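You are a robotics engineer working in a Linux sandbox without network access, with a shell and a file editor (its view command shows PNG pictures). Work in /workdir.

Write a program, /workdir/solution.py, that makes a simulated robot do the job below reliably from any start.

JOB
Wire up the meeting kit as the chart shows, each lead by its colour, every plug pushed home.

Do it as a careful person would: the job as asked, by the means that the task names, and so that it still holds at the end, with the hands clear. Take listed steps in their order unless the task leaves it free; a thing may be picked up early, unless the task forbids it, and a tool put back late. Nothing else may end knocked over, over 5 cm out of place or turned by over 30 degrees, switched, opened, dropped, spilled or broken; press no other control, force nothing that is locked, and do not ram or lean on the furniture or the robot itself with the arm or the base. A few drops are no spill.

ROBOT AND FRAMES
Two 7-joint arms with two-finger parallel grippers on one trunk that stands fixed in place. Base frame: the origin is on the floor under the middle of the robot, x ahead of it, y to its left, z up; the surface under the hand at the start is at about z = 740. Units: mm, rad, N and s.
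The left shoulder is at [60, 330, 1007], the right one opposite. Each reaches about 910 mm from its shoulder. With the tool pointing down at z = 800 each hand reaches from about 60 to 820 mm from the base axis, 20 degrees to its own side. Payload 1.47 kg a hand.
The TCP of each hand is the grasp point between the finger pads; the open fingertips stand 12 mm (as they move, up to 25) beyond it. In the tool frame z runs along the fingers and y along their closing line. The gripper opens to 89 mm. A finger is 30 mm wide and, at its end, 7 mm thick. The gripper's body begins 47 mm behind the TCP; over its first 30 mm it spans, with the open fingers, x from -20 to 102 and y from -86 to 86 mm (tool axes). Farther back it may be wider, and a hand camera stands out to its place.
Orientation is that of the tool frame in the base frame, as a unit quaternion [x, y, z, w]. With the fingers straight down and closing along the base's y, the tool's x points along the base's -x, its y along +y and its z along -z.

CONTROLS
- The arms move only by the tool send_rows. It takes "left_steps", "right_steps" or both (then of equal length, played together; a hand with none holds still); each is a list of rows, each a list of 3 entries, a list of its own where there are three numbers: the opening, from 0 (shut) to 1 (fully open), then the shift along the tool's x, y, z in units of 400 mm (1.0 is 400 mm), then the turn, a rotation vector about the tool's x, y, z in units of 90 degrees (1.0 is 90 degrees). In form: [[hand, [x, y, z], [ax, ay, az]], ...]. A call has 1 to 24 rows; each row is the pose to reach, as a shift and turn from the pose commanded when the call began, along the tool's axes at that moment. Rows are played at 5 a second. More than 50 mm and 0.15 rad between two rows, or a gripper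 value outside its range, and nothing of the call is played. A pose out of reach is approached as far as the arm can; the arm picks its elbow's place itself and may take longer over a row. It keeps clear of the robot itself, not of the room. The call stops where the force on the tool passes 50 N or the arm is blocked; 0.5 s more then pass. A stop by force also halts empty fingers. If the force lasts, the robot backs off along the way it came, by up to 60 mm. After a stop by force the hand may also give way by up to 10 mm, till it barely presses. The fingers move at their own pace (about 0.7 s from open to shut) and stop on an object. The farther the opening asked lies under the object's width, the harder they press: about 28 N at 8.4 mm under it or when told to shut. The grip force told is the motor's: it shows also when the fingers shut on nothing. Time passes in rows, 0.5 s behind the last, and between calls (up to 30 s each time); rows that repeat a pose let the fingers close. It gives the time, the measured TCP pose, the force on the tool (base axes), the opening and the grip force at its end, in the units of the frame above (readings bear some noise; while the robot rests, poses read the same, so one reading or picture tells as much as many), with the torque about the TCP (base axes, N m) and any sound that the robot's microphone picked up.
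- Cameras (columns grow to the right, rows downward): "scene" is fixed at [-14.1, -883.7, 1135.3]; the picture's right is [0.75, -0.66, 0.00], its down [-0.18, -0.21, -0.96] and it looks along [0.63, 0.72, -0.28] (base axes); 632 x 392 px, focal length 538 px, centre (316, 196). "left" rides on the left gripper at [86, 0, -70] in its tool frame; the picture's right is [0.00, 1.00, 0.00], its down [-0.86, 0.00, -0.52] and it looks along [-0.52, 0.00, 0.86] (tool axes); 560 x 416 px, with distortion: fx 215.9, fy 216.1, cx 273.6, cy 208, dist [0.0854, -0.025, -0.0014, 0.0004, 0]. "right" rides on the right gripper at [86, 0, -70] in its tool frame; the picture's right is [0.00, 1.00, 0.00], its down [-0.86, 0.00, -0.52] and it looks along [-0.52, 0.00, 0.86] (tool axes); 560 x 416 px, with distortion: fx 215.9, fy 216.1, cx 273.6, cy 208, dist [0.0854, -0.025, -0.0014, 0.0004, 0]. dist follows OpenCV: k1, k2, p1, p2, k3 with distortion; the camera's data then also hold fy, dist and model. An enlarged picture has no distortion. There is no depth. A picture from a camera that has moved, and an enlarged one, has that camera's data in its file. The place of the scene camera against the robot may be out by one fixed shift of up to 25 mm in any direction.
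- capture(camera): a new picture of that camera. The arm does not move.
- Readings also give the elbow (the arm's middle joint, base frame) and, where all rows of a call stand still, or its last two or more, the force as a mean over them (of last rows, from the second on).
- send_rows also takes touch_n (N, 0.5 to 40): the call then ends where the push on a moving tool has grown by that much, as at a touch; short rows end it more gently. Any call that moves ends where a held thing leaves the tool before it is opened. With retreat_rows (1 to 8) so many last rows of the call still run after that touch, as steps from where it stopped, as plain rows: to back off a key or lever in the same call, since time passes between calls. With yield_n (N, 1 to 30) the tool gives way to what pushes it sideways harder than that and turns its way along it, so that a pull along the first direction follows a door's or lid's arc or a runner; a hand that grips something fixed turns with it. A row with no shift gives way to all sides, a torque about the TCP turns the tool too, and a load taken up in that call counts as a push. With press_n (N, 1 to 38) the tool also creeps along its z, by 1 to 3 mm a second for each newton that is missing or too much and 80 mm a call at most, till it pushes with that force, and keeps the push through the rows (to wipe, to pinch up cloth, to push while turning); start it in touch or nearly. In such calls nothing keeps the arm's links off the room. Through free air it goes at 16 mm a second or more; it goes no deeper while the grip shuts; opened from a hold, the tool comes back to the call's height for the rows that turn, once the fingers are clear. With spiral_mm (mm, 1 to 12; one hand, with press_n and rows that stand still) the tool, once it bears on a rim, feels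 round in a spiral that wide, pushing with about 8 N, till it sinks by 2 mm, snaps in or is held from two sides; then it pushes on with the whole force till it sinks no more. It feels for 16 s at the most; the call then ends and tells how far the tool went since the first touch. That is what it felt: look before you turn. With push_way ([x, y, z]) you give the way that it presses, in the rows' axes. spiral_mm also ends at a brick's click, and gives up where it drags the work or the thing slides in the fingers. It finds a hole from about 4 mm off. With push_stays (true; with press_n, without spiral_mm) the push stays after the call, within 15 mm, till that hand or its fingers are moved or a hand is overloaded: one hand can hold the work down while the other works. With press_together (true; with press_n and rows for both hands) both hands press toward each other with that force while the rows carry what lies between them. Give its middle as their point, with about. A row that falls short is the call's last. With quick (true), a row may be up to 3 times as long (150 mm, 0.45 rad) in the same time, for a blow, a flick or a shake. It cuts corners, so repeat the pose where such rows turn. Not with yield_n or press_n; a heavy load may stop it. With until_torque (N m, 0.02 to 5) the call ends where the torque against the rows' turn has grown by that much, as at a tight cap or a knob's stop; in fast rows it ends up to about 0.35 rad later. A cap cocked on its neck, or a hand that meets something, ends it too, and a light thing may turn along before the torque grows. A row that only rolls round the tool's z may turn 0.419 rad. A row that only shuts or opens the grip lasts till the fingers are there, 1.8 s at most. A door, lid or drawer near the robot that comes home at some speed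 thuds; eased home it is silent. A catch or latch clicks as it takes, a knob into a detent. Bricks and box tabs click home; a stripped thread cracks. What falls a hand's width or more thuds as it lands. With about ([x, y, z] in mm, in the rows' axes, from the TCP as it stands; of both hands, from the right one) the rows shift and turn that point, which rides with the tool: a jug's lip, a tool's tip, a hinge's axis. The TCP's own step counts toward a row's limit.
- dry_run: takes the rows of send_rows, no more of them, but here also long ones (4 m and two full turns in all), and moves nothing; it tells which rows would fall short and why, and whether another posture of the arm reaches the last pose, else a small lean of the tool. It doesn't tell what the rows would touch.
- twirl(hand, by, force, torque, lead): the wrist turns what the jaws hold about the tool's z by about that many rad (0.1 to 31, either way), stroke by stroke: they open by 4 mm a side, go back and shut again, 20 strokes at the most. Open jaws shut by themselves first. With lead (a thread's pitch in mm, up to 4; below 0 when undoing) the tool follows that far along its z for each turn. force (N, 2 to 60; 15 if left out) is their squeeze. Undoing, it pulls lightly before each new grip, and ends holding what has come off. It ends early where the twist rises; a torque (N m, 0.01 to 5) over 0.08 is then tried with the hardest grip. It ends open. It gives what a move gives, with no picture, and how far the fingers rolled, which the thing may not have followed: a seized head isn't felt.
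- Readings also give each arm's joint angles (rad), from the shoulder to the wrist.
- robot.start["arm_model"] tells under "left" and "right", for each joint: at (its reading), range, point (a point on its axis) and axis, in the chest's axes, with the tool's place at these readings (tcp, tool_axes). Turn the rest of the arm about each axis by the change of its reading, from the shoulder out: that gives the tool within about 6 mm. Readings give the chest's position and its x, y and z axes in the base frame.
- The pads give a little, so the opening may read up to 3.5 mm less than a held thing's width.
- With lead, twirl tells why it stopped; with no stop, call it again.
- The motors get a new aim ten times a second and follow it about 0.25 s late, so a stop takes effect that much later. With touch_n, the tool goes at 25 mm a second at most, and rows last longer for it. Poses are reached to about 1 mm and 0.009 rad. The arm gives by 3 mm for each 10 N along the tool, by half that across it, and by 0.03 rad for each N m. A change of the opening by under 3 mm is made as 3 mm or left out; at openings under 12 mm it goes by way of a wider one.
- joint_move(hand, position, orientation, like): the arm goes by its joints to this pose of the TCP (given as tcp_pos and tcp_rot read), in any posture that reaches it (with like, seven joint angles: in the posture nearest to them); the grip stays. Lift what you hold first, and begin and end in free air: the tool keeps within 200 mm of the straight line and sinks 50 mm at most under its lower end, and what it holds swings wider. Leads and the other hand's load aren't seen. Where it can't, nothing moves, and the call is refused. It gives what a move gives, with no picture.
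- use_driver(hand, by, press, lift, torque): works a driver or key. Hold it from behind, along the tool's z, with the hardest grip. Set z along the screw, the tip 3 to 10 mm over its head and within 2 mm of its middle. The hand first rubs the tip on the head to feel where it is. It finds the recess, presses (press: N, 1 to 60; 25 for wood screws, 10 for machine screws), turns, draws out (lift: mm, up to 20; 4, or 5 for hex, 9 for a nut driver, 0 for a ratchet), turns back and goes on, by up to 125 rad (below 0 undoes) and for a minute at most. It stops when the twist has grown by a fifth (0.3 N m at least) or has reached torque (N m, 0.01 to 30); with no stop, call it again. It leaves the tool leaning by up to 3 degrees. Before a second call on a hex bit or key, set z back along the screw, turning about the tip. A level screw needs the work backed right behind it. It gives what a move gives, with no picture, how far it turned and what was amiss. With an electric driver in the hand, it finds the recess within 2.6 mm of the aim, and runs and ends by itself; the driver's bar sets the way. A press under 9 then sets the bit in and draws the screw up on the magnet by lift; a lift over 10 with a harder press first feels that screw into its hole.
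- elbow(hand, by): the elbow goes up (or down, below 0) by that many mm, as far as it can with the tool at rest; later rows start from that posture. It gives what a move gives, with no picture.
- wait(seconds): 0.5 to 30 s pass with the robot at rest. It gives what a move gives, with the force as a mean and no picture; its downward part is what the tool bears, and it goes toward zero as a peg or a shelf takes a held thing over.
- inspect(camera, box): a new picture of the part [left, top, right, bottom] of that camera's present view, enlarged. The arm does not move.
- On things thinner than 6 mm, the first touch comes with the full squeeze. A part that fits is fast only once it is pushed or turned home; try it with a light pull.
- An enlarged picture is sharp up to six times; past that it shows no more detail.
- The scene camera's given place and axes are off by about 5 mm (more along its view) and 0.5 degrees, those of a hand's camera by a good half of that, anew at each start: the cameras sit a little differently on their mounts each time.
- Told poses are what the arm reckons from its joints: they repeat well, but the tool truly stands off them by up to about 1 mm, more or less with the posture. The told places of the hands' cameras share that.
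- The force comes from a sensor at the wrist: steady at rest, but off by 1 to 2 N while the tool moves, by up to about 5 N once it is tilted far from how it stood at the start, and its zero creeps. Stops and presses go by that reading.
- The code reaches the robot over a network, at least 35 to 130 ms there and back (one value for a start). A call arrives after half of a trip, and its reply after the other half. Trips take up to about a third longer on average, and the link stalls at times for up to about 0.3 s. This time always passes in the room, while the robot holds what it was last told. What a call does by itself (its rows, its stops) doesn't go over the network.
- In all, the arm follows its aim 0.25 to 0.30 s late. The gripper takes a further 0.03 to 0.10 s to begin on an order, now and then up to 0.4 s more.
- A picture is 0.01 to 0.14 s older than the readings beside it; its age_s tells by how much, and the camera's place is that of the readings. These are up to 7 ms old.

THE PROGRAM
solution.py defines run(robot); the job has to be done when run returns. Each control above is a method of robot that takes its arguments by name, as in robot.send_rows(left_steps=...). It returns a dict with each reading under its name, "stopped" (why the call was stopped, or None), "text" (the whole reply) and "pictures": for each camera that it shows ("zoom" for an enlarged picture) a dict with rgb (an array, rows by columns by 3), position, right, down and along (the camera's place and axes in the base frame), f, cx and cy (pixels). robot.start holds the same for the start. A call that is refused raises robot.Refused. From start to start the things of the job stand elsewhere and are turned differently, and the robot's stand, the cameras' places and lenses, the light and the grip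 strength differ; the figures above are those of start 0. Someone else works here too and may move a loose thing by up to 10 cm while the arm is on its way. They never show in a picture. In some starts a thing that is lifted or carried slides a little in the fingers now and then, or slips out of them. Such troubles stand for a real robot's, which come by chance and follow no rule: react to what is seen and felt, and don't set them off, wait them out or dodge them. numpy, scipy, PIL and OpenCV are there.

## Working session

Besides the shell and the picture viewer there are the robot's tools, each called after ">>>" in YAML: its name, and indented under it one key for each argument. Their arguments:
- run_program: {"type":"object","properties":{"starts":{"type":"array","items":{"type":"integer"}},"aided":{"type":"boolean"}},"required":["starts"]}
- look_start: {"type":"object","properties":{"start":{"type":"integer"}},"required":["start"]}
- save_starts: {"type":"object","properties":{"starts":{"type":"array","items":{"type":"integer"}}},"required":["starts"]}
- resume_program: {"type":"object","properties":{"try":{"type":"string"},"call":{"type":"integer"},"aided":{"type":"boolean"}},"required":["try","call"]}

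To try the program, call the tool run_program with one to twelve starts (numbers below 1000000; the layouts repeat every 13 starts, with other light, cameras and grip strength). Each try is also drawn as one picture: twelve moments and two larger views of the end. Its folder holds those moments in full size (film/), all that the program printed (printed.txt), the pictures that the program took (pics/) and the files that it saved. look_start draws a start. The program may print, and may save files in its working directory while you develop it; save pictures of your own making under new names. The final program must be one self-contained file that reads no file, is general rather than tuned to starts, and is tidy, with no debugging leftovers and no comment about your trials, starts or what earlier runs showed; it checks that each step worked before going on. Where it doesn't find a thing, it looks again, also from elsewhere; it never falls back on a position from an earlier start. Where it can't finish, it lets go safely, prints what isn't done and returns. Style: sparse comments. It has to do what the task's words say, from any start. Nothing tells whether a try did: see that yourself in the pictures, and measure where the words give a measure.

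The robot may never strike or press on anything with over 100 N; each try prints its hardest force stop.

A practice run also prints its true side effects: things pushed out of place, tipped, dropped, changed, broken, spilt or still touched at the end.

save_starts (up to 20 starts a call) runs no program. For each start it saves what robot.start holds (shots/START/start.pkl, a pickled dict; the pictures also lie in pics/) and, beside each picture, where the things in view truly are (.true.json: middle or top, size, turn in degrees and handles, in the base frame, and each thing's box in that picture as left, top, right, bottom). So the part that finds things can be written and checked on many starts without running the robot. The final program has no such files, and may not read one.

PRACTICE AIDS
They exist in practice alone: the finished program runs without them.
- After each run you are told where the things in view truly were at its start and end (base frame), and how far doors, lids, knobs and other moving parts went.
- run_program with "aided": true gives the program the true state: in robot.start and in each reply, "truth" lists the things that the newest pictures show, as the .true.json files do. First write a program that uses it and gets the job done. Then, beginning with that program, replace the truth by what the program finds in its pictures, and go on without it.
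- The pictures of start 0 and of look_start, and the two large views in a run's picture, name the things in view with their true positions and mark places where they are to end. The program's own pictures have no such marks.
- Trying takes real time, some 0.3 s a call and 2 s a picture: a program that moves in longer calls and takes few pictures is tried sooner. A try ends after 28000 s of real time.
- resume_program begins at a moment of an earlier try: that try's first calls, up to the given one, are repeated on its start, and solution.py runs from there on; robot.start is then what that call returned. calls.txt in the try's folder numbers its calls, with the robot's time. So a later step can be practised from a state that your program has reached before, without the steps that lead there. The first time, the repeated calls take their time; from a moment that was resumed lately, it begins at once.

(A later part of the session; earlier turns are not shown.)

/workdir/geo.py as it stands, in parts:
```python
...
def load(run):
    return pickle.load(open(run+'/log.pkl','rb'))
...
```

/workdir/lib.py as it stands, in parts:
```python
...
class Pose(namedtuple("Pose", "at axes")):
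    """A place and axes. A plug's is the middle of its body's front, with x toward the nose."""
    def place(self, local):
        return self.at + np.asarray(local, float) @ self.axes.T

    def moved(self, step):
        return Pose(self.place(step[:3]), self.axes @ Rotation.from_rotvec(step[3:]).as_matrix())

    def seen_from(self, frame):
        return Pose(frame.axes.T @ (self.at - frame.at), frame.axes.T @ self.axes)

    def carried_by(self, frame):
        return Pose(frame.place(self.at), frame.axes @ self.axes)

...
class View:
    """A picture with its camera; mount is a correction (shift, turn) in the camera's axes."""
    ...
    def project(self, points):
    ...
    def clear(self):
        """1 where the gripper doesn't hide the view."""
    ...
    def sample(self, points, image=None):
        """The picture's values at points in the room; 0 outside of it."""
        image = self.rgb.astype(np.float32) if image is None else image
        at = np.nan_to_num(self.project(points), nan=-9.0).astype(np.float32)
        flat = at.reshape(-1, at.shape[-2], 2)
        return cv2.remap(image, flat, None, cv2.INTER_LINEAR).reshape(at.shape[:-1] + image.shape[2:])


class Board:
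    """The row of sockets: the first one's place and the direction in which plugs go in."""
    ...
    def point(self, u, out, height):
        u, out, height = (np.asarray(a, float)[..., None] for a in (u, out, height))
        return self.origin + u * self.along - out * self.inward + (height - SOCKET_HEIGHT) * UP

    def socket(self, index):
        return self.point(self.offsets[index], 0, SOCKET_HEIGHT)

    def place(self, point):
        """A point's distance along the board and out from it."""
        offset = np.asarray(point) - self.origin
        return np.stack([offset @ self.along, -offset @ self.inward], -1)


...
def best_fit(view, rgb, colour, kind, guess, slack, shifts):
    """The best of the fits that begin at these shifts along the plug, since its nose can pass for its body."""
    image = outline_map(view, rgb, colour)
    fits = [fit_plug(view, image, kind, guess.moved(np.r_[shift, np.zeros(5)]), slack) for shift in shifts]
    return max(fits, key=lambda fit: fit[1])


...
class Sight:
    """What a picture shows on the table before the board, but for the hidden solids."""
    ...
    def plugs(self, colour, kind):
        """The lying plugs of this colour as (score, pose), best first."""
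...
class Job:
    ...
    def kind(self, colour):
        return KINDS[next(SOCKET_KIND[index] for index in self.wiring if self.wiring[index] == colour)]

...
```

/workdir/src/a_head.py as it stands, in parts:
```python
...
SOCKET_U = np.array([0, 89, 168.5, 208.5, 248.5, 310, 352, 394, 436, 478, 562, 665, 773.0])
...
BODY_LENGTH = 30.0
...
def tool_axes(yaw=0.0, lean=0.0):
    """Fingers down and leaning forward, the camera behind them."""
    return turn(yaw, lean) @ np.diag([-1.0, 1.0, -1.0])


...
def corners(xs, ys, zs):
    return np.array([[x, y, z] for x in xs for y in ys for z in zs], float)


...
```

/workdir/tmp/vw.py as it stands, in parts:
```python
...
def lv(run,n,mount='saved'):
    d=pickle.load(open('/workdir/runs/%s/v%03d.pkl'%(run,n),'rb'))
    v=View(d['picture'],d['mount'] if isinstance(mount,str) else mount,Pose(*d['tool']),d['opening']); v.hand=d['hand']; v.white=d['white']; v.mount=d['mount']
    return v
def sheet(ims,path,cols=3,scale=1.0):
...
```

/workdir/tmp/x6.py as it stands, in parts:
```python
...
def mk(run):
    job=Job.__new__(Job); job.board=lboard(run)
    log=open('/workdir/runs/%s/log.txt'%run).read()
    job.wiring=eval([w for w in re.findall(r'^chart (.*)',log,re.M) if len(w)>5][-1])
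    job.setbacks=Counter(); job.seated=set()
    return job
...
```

View /workdir/tmp/x.png

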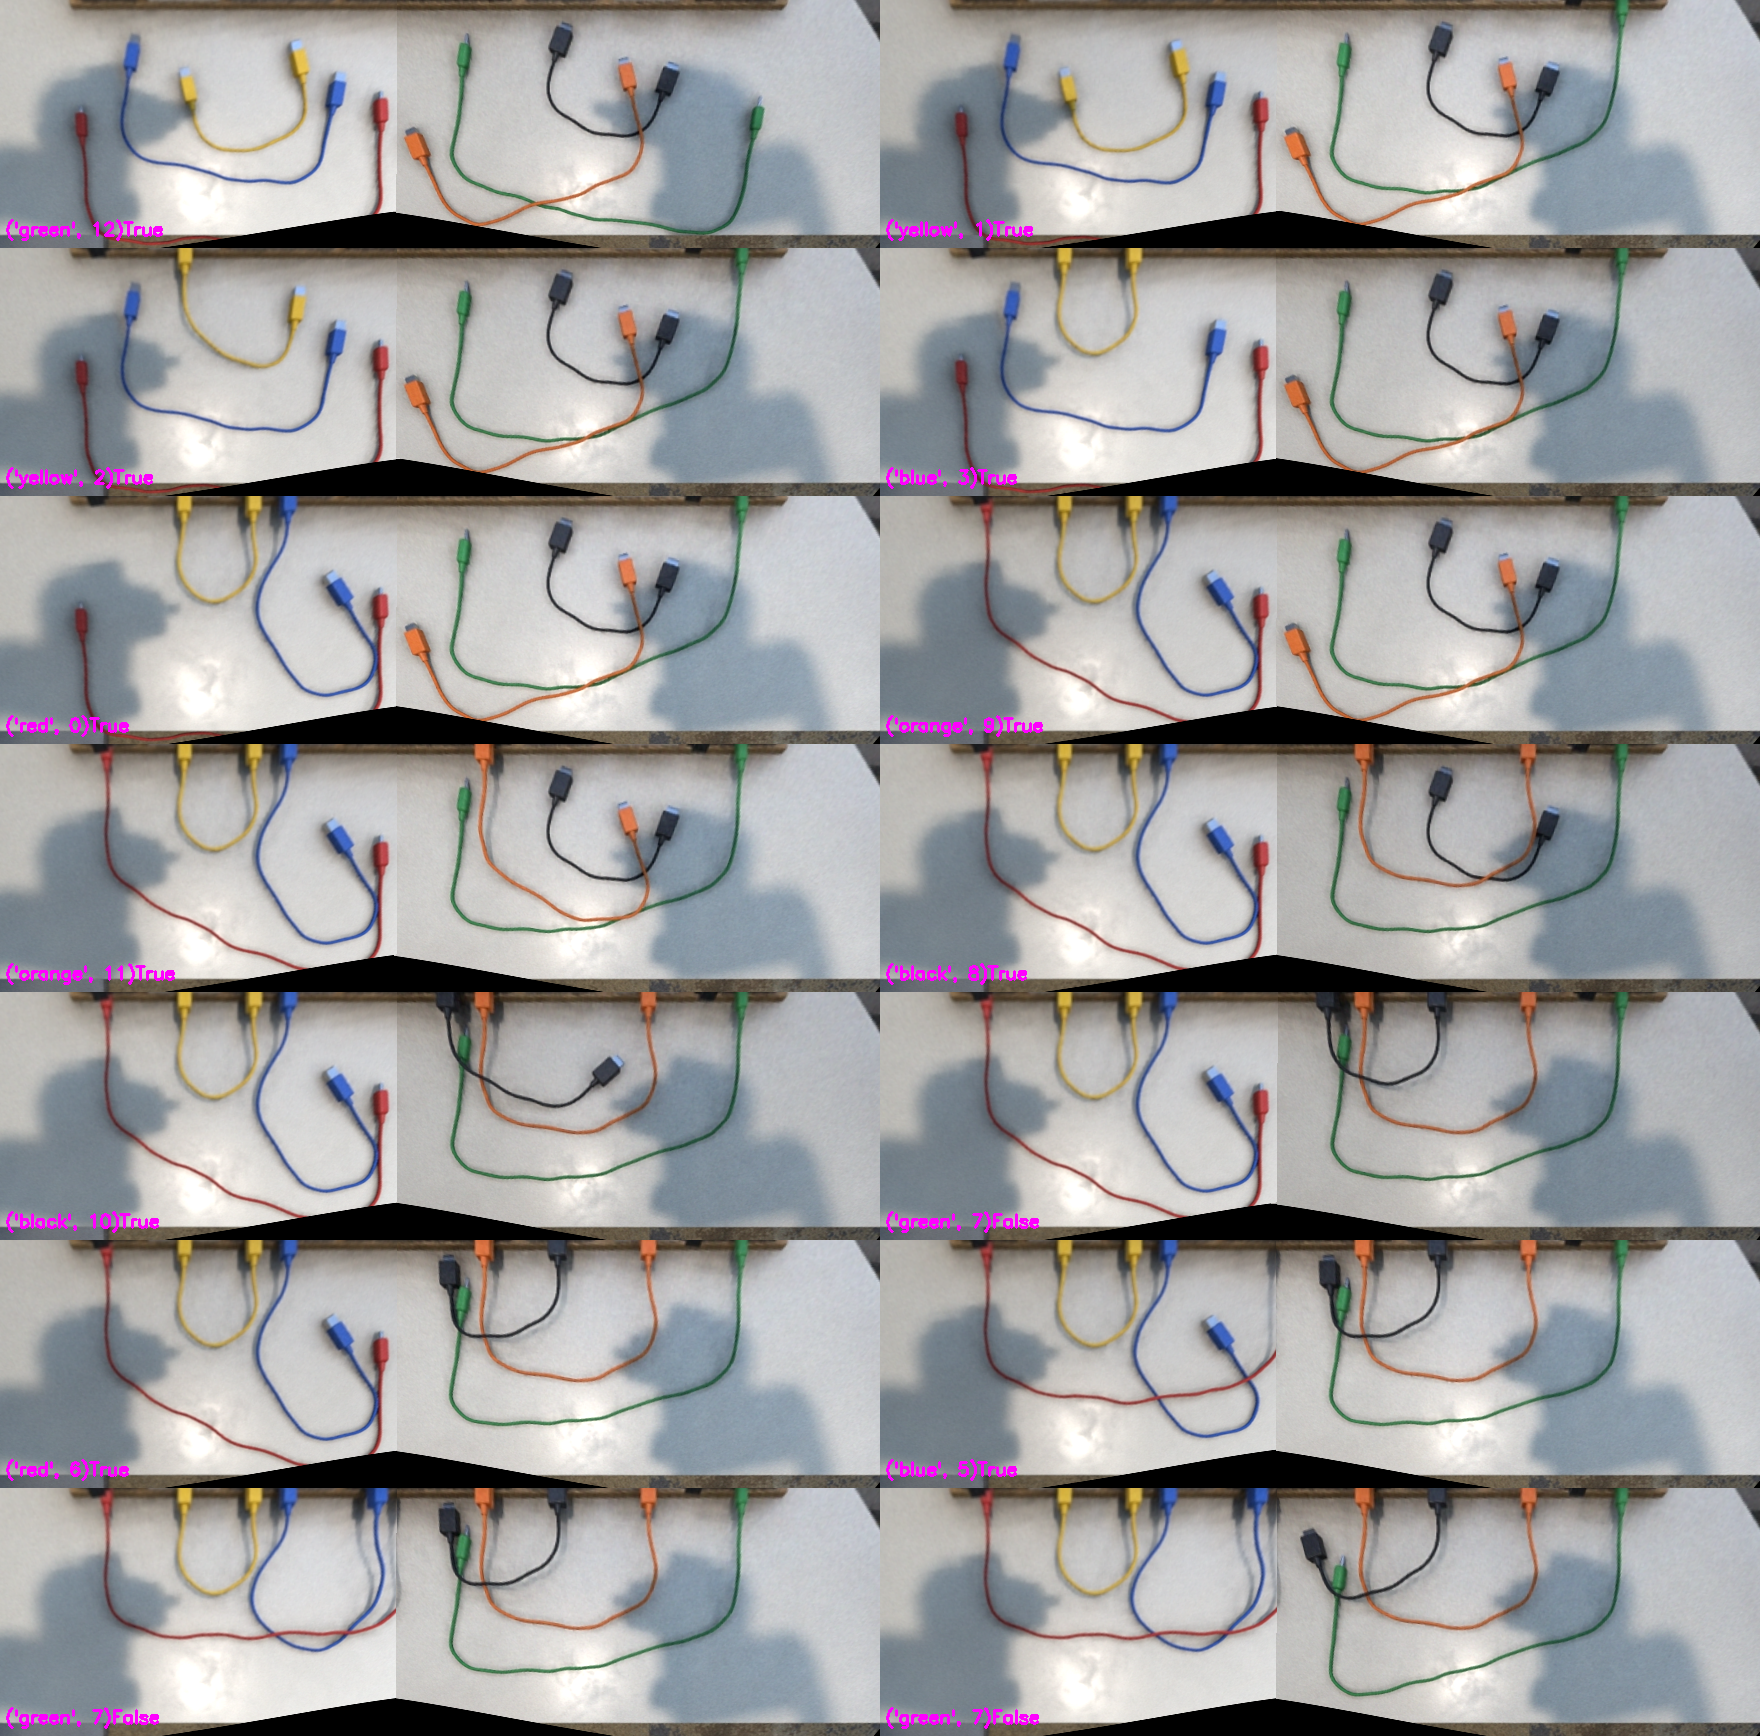

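```bash
cd /workdir/tmp; cat > x13.py <<'EOF'
from vw import *
from x6 import mk
import glob,os,multiprocessing as mp
def tail(S,colour,pose):
    spots=pose.place(corners(-np.arange(33,56,2.0),np.arange(-4,4.1),[-2]))
    return float(S.view.sample(spots,S.maps[colour]).reshape(-1,9).max(1).mean())
def cases(run):
    out=[];col=None;pic=None;seen=set()
    for l in open('/workdir/runs/%s/log.txt'%run):
        w=l.split()
        if not w: continue
        if l.startswith('=== TAKE'): col=w[2]
        if w[0]=='pic': pic=int(w[1])
        if w[0]=='close' and pic not in seen: seen.add(pic); out.append((run,pic,col))
    return out
def one(c):
    run,n,col=c
    job=mk(run); v=lv(run,n); kind=job.kind(col)
    S=Sight(v,v.white,job.board)
    P=S.plugs(col,kind)
    if not P: return None
    sc,rough=P[0]
    pose,found=best_fit(v,S.rgb,col,kind,rough,(3,3,0.4,0.03,0.04,0.15),(0,-5,-10,5))
    back=pose.moved(np.array([-BODY_LENGTH,0,0,0,0,np.pi]))
    return run,n,col,sc,found,tail(S,col,pose),tail(S,col,back),tuple(pose)
if __name__=='__main__':
    C=[c for r in sorted(glob.glob('/workdir/runs/01[56]_*')) for c in cases(os.path.basename(r))]
    with mp.Pool(os.cpu_count()) as p: R=[r for r in p.map(one,C) if r]
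    pickle.dump(R,open('tails.pkl','wb'))
    R.sort(key=lambda r:r[5]-r[6])
    print(len(R))
    for r in R[:30]: print(r[:3],np.array(r[3:7]))
EOF
nproc; time python3 x13.py; grep -h "^verify.*black" ../runs/01[56]*/log.txt | awk '{print $NF}' | sort -n | tr '\n' ' '
```

```text
2
414
('016_start17', 74, 'red') [0.8  0.6  0.08 1.  ]
('015_start11', 74, 'blue') [0.98 0.76 0.32 1.  ]
('015_start11', 79, 'blue') [0.97 0.75 0.32 1.  ]
('015_start11', 84, 'blue') [0.94 0.76 0.33 1.  ]
('015_start11', 77, 'blue') [0.95 0.75 0.35 1.  ]
('015_start11', 72, 'blue') [0.96 0.75 0.35 1.  ]
('015_start11', 82, 'blue') [0.97 0.76 0.36 1.  ]
('016_start17', 115, 'black') [1.02 0.73 1.   0.84]
('016_start8', 70, 'black') [1.07 0.9  1.   0.75]
('016_start8', 72, 'black') [1.13 0.91 1.   0.67]
('016_start8', 101, 'black') [1.05 0.81 0.58 0.14]
('016_start4', 132, 'black') [1.06 0.81 1.   0.53]
('016_start17', 143, 'black') [1.12 0.7  0.71 0.24]
('015_start13', 54, 'black') [1.08 0.87 1.   0.51]
('016_start17', 112, 'black') [1.1  0.75 1.   0.51]
('016_start15', 71, 'black') [1.22 0.56 0.97 0.47]
('016_start17', 118, 'black') [1.11 0.81 1.   0.48]
('016_start14', 24, 'black') [1.08 0.96 1.   0.44]
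('016_start18', 64, 'blue') [1.12 0.98 0.79 0.23]
('016_start8', 107, 'black') [1.22 0.34 1.   0.42]
('015_start5', 47, 'blue') [1.15 0.98 0.8  0.21]
('016_start17', 135, 'black') [1.15 0.5  0.85 0.26]
('016_start18', 67, 'blue') [1.13 0.98 0.83 0.22]
('015_start5', 56, 'blue') [1.14 0.99 0.83 0.21]
('015_start10', 59, 'blue') [1.15 0.88 0.82 0.19]
('016_start4', 116, 'black') [1.12 0.78 1.   0.37]
('016_start18', 70, 'blue') [1.15 1.   1.   0.37]
('016_start4', 112, 'black') [1.11 0.88 1.   0.37]
('016_start16', 16, 'blue') [1.16 1.   1.   0.37]
('016_start18', 44, 'blue') [1.15 1.   1.   0.37]
0.155 0.164 0.171 0.188 0.234 0.432 0.455 0.459 0.468 0.473 0.486 0.495 0.495 0.5 0.509 0.514 0.527 0.532 0.541 0.541 0.55 0.55 0.559 0.577 0.578 0.586 0.595 0.604 0.604 0.613 0.622 0.622 0.622 0.622 0.622 0.622 0.631 0.631 0.685 
real	0m27.249s
user	0m50.309s
sys	0m2.210s
```

```bash
cd /workdir/tmp; cat > x14.py <<'EOF'
from vw import *
from x6 import mk
R={r[:2]:r for r in pickle.load(open('tails.pkl','rb'))}
ims=[]
for a in sys.argv[1:]:
    run,n=a.split(':'); n=int(n); v=lv(run,n); im=v.rgb.copy()
    if (run,n) in R:
        p=Pose(*R[run,n][7]); q=v.project(p.place([[0,0,0],[-30,0,0]])).round().astype(int)
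        cv2.arrowedLine(im,tuple(q[1].tolist()),tuple(q[0].tolist()),(255,0,255),1)
    cv2.putText(im,a,(5,20),0,0.6,(255,0,255),2); ims.append(im)
sheet(ims,'x.png',4,0.8)
EOF
python3 x14.py 016_start17:74 016_start8:101 016_start8:107 016_start15:68 016_start15:71 016_start15:80 016_start4:103 016_start4:112 016_start4:141 016_start17:59 016_start17:79 016_start17:115
```

```text
(no output)
```

View /workdir/tmp/x.png

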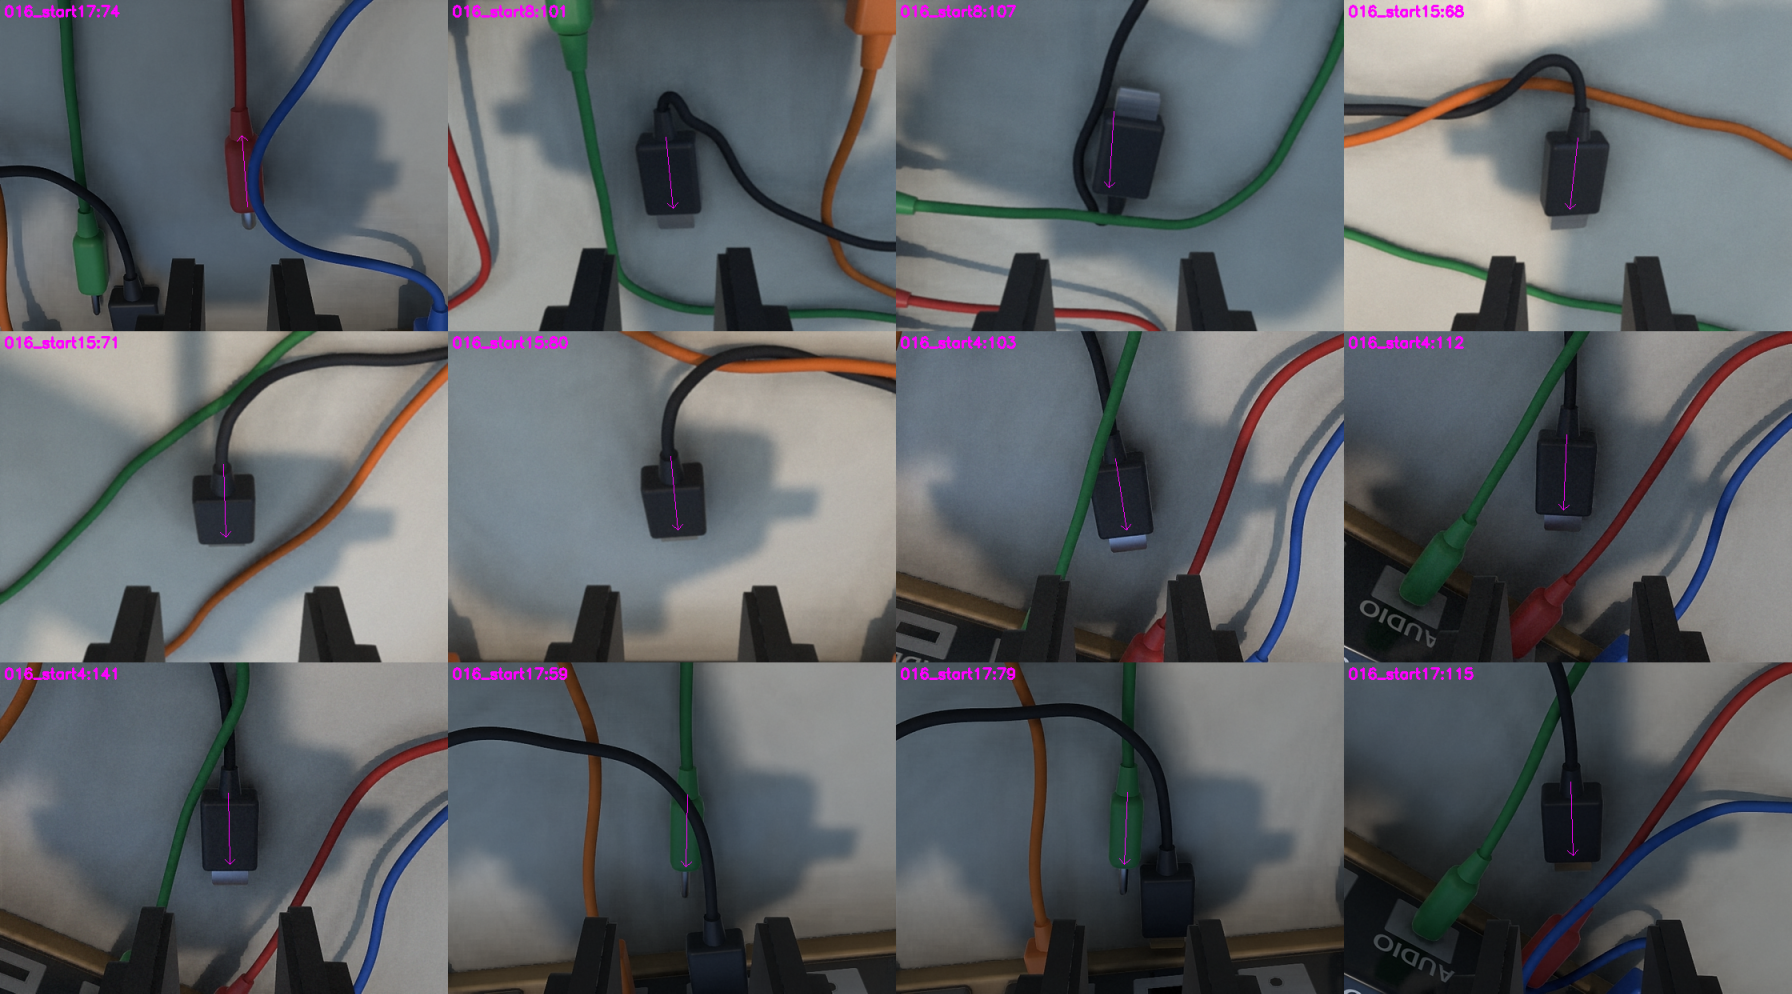

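```bash
cd /workdir/tmp; grep -h -o "heard.*" ../runs/016*/log.txt | cut -c1-70 | sort | uniq -c | sort -rn | head -8; grep -h -o "stopped.*" ../runs/016*/log.txt | sed 's/[0-9.]\+/N/g' | cut -c1-150 | sort | uniq -c | sort -rn | head
cat > x15.py <<'EOF'
from vw import *
from x6 import mk
import multiprocessing as mp
def cover(S,pose,kind,colour):
    side=kind.width/2-2.5
    back=np.vstack([corners(np.arange(-28,-1,1.5),np.linspace(-side,side,5),[kind.height/2]),corners(np.r_[-44:-30,0:kind.nose],[0],[3])])
    others=np.max([f for o,f in S.maps.items() if o!=colour],axis=0)
    s=S.view.sample(pose.place(back),others)>0.7
    return s[:90].sum(),s[90:104].sum(),s[104:].sum()
def one(r):
    run,n,col=r[:3]; job=mk(run); v=lv(run,n); S=Sight(v,v.white,job.board); kind=job.kind(col)
    p=Pose(*r[7])
    if r[6]>r[5]: p=p.moved(np.array([-BODY_LENGTH,0,0,0,0,np.pi]))
    return run,n,col,cover(S,p,kind,col)
if __name__=='__main__':
    R=pickle.load(open('tails.pkl','rb'))
    with mp.Pool(2) as p: C=p.map(one,R)
    for c in C:
        if sum(c[3]): print('%s:%d'%c[:2],c[2],*c[3],end=' | ')
EOF
python3 x15.py
```

```text
    143 heard: snap 
      2 heard: thud 
      1 heard: pop stopped in row 5 (right hand): the force on the tool change
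      1 heard: pop stopped in row 2 (right hand): the force on the tool change
     70 stopped in row N (right hand): the force on the tool changed by as much as was asked; the commanded pose now lies on the row's line, as far along as t
     40 stopped in row N (left hand): the force on the tool changed by as much as was asked; the commanded pose now lies on the row's line, as far along as th
      1 stopped in row N (right hand): it sank and bears again, or is held from two sides; the commanded pose is now the measured one
015_start10:59 blue 0 4 0 | 015_start10:75 black 21 0 2 | 015_start11:67 red 0 0 1 | 015_start11:72 blue 11 0 0 | 015_start11:73 blue 11 0 0 | 015_start11:74 blue 11 0 0 | 015_start11:77 blue 12 0 0 | 015_start11:78 blue 11 0 0 | 015_start11:79 blue 11 0 0 | 015_start11:82 blue 11 0 0 | 015_start11:83 blue 11 0 0 | 015_start11:84 blue 11 0 0 | 015_start11:87 blue 11 0 1 | 015_start11:90 blue 12 0 1 | 015_start11:93 blue 12 0 1 | 015_start12:69 green 0 0 1 | 015_start13:39 red 0 0 1 | 015_start17:49 black 0 1 0 | 015_start5:29 orange 0 0 1 | 015_start5:47 blue 0 3 0 | 015_start6:14 green 0 0 1 | 015_start7:49 red 0 0 2 | 016_start11:72 red 0 0 2 | 016_start11:75 red 0 0 2 | 016_start14:14 green 0 0 4 | 016_start14:34 red 0 0 1 | 016_start15:49 black 0 4 0 | 016_start17:59 green 14 0 4 | 016_start17:63 green 26 0 0 | 016_start17:71 red 27 0 10 | 016_start17:74 red 31 0 0 | 016_start17:82 green 0 4 0 | 016_start17:85 green 0 5 0 | 016_start17:88 green 0 4 0 | 016_start18:34 orange 0 0 1 | 016_start18:64 blue 0 2 0 | 016_start18:67 blue 0 3 0 | 016_start19:70 yellow 0 3 0 | 016_start20:59 green 0 0 2 | 016_start20:62 green 0 0 2 | 016_start20:65 green 0 0 2 | 016_start20:79 red 0 0 2 | 016_start20:82 red 0 0 1 | 016_start4:59 green 16 0 4 | 016_start4:76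 green 0 4 0 | 016_start4:79 green 0 4 0 | 016_start4:82 green 1 3 0 | 016_start4:103 black 3 4 0 | 016_start4:106 black 1 1 0 | 016_start4:144 black 0 1 0 | 016_start4:147 black 2 10 0 | 016_start8:14 green 0 0 2 | 016_start8:34 orange 0 4 0 | 016_start8:58 red 0 0 2 | 016_start8:104 black 15 0 2 | 016_start8:110 black 14 0 2 | 016_start8:113 black 15 0 1 | 016_start8:116 black 15 0 1 | 016_start8:119 black 15 0 1 | 016_start8:122 black 0 0 5 | 016_start8:125 black 12 0 2 | 016_start9:39 orange 0 0 2 | 016_start9:89 red 0 0 3 | 
```

```bash
cd /workdir/tmp; cat > x16.py <<'EOF'
# expected calibration quality of a set of stations
from vw import *
v0=lv('016_start18',3,None)
cam=Pose(v0.origin,v0.axes).seen_from(v0.tool)
def view(tool,opening,mount=None):
    c=cam.carried_by(tool); p=dict(v0.picture); p.update(position=c.at,right=c.axes[:,0],down=c.axes[:,1],along=c.axes[:,2])
    return View(p,mount,tool,opening)
def run(stations,opening,y0):
    board=Board([650,y0,768],0); S=[]
    for k,side in enumerate((1,-1)):
        end=side*board.socket(0 if side>0 else 12)[1]
        for aside,out,h,yaw,*lean in stations:
            if aside is None: aside=end-50
            tool=Pose(board.point(y0-side*aside,out,h),tool_axes(side*yaw,*lean)); v=view(tool,opening); free=v.clear()
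            for i in range(13):
                ray=board.socket(i)-v.origin
                if np.linalg.norm(ray)<330 and ray@board.inward>0.36*np.linalg.norm(ray):
                    pts=board.socket(i)+corners([0],np.linspace(-15.5,15.5,7),(-11.5,0,11.5))
                    if v.sample(pts,free).min()>0.99: S.append((k,tool,i))
    def f(x):
        b=Board([650+x[0],y0+x[1],768],x[2]/1000,SOCKET_U+x[15:])
        m=[x[3+6*k:9+6*k]/[1,1,1,1000,1000,1000] for k in (0,1)]
        return np.r_[np.ravel([view(t,opening,m[k]).project(b.socket(i)) for k,t,i in S])/0.35,x[3:15]/np.tile([4,4,4,6,6,6],2),x[15:]/0.7]
    x=np.zeros(28); J=np.array([(f(x+1e-3*e)-f(x))/1e-3 for e in np.eye(28)]).T
    sd=np.sqrt(np.diag(np.linalg.inv(J.T@J)))
    return len(S),np.bincount([s[2] for s in S],minlength=13),sd[:3],sd[3:6],sd[9:12]
old=((70,45,110,0.1),(140,75,110,0.85),(170,110,100,0.1),(280,50,125,0.1))
for name,st,op in (('old',old,89),('old24',old,24),('old0',old,0),
    ('new',((40,30,125,0.1),(140,75,110,0.85),(170,110,100,0.1),(240,35,110,0.1),(None,30,135,0.1)),24),
    ('new2',((40,30,125,0.1),(140,60,110,0.85),(170,110,100,0.1),(240,35,110,0.1),(None,30,135,0.1),(300,50,110,-0.4)),24),
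    ('new3',((40,30,125,0.1),(140,60,110,0.85),(170,110,100,0.1),(240,35,110,0.1),(None,30,135,0.1)),0),
    ):
    for y0 in (305,455): print(name,y0,*run(st,op,y0))
EOF
python3 x16.py
```

```text
old 305 33 [3 3 3 4 3 1 3 4 2 3 3 0 1] [0.3  0.3  0.76] [0.4  0.56 0.24] [0.41 0.59 0.24]
old 455 32 [1 0 3 3 3 3 3 3 2 3 3 3 2] [0.37 0.31 0.77] [0.38 0.51 0.2 ] [0.52 0.58 0.31]
old24 305 25 [1 2 1 3 2 5 2 3 1 2 1 1 1] [0.47 0.36 0.93] [0.68 0.78 0.41] [0.5  0.69 0.24]
old24 455 26 [1 2 1 1 2 1 3 2 4 4 3 2 0] [0.47 0.35 0.88] [0.5  0.6  0.27] [0.63 0.7  0.35]
old0 305 32 [1 2 3 3 3 5 3 3 3 2 1 2 1] [0.35 0.32 0.8 ] [0.53 0.68 0.29] [0.42 0.56 0.21]
old0 455 31 [1 2 1 2 2 2 3 3 5 5 3 2 0] [0.4  0.33 0.8 ] [0.4  0.57 0.21] [0.53 0.68 0.31]
new 305 33 [0 2 4 4 4 3 3 3 3 2 2 3 0] [0.33 0.33 0.61] [0.62 0.69 0.31] [0.5  0.6  0.22]
new 455 35 [1 3 1 2 2 3 4 3 4 4 5 2 1] [0.32 0.31 0.57] [0.41 0.5  0.17] [0.52 0.63 0.24]
new2 305 36 [0 2 4 5 4 3 3 4 3 2 2 4 0] [0.3  0.3  0.58] [0.54 0.56 0.28] [0.41 0.51 0.19]
new2 455 41 [2 4 1 2 3 3 5 3 4 4 6 3 1] [0.26 0.27 0.51] [0.32 0.42 0.15] [0.47 0.55 0.23]
new3 305 44 [2 2 5 5 5 5 4 4 4 2 2 3 1] [0.25 0.29 0.51] [0.43 0.57 0.22] [0.35 0.5  0.16]
new3 455 40 [2 3 2 2 3 3 4 4 4 4 5 2 2] [0.3  0.3  0.52] [0.34 0.48 0.16] [0.5  0.62 0.24]
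```

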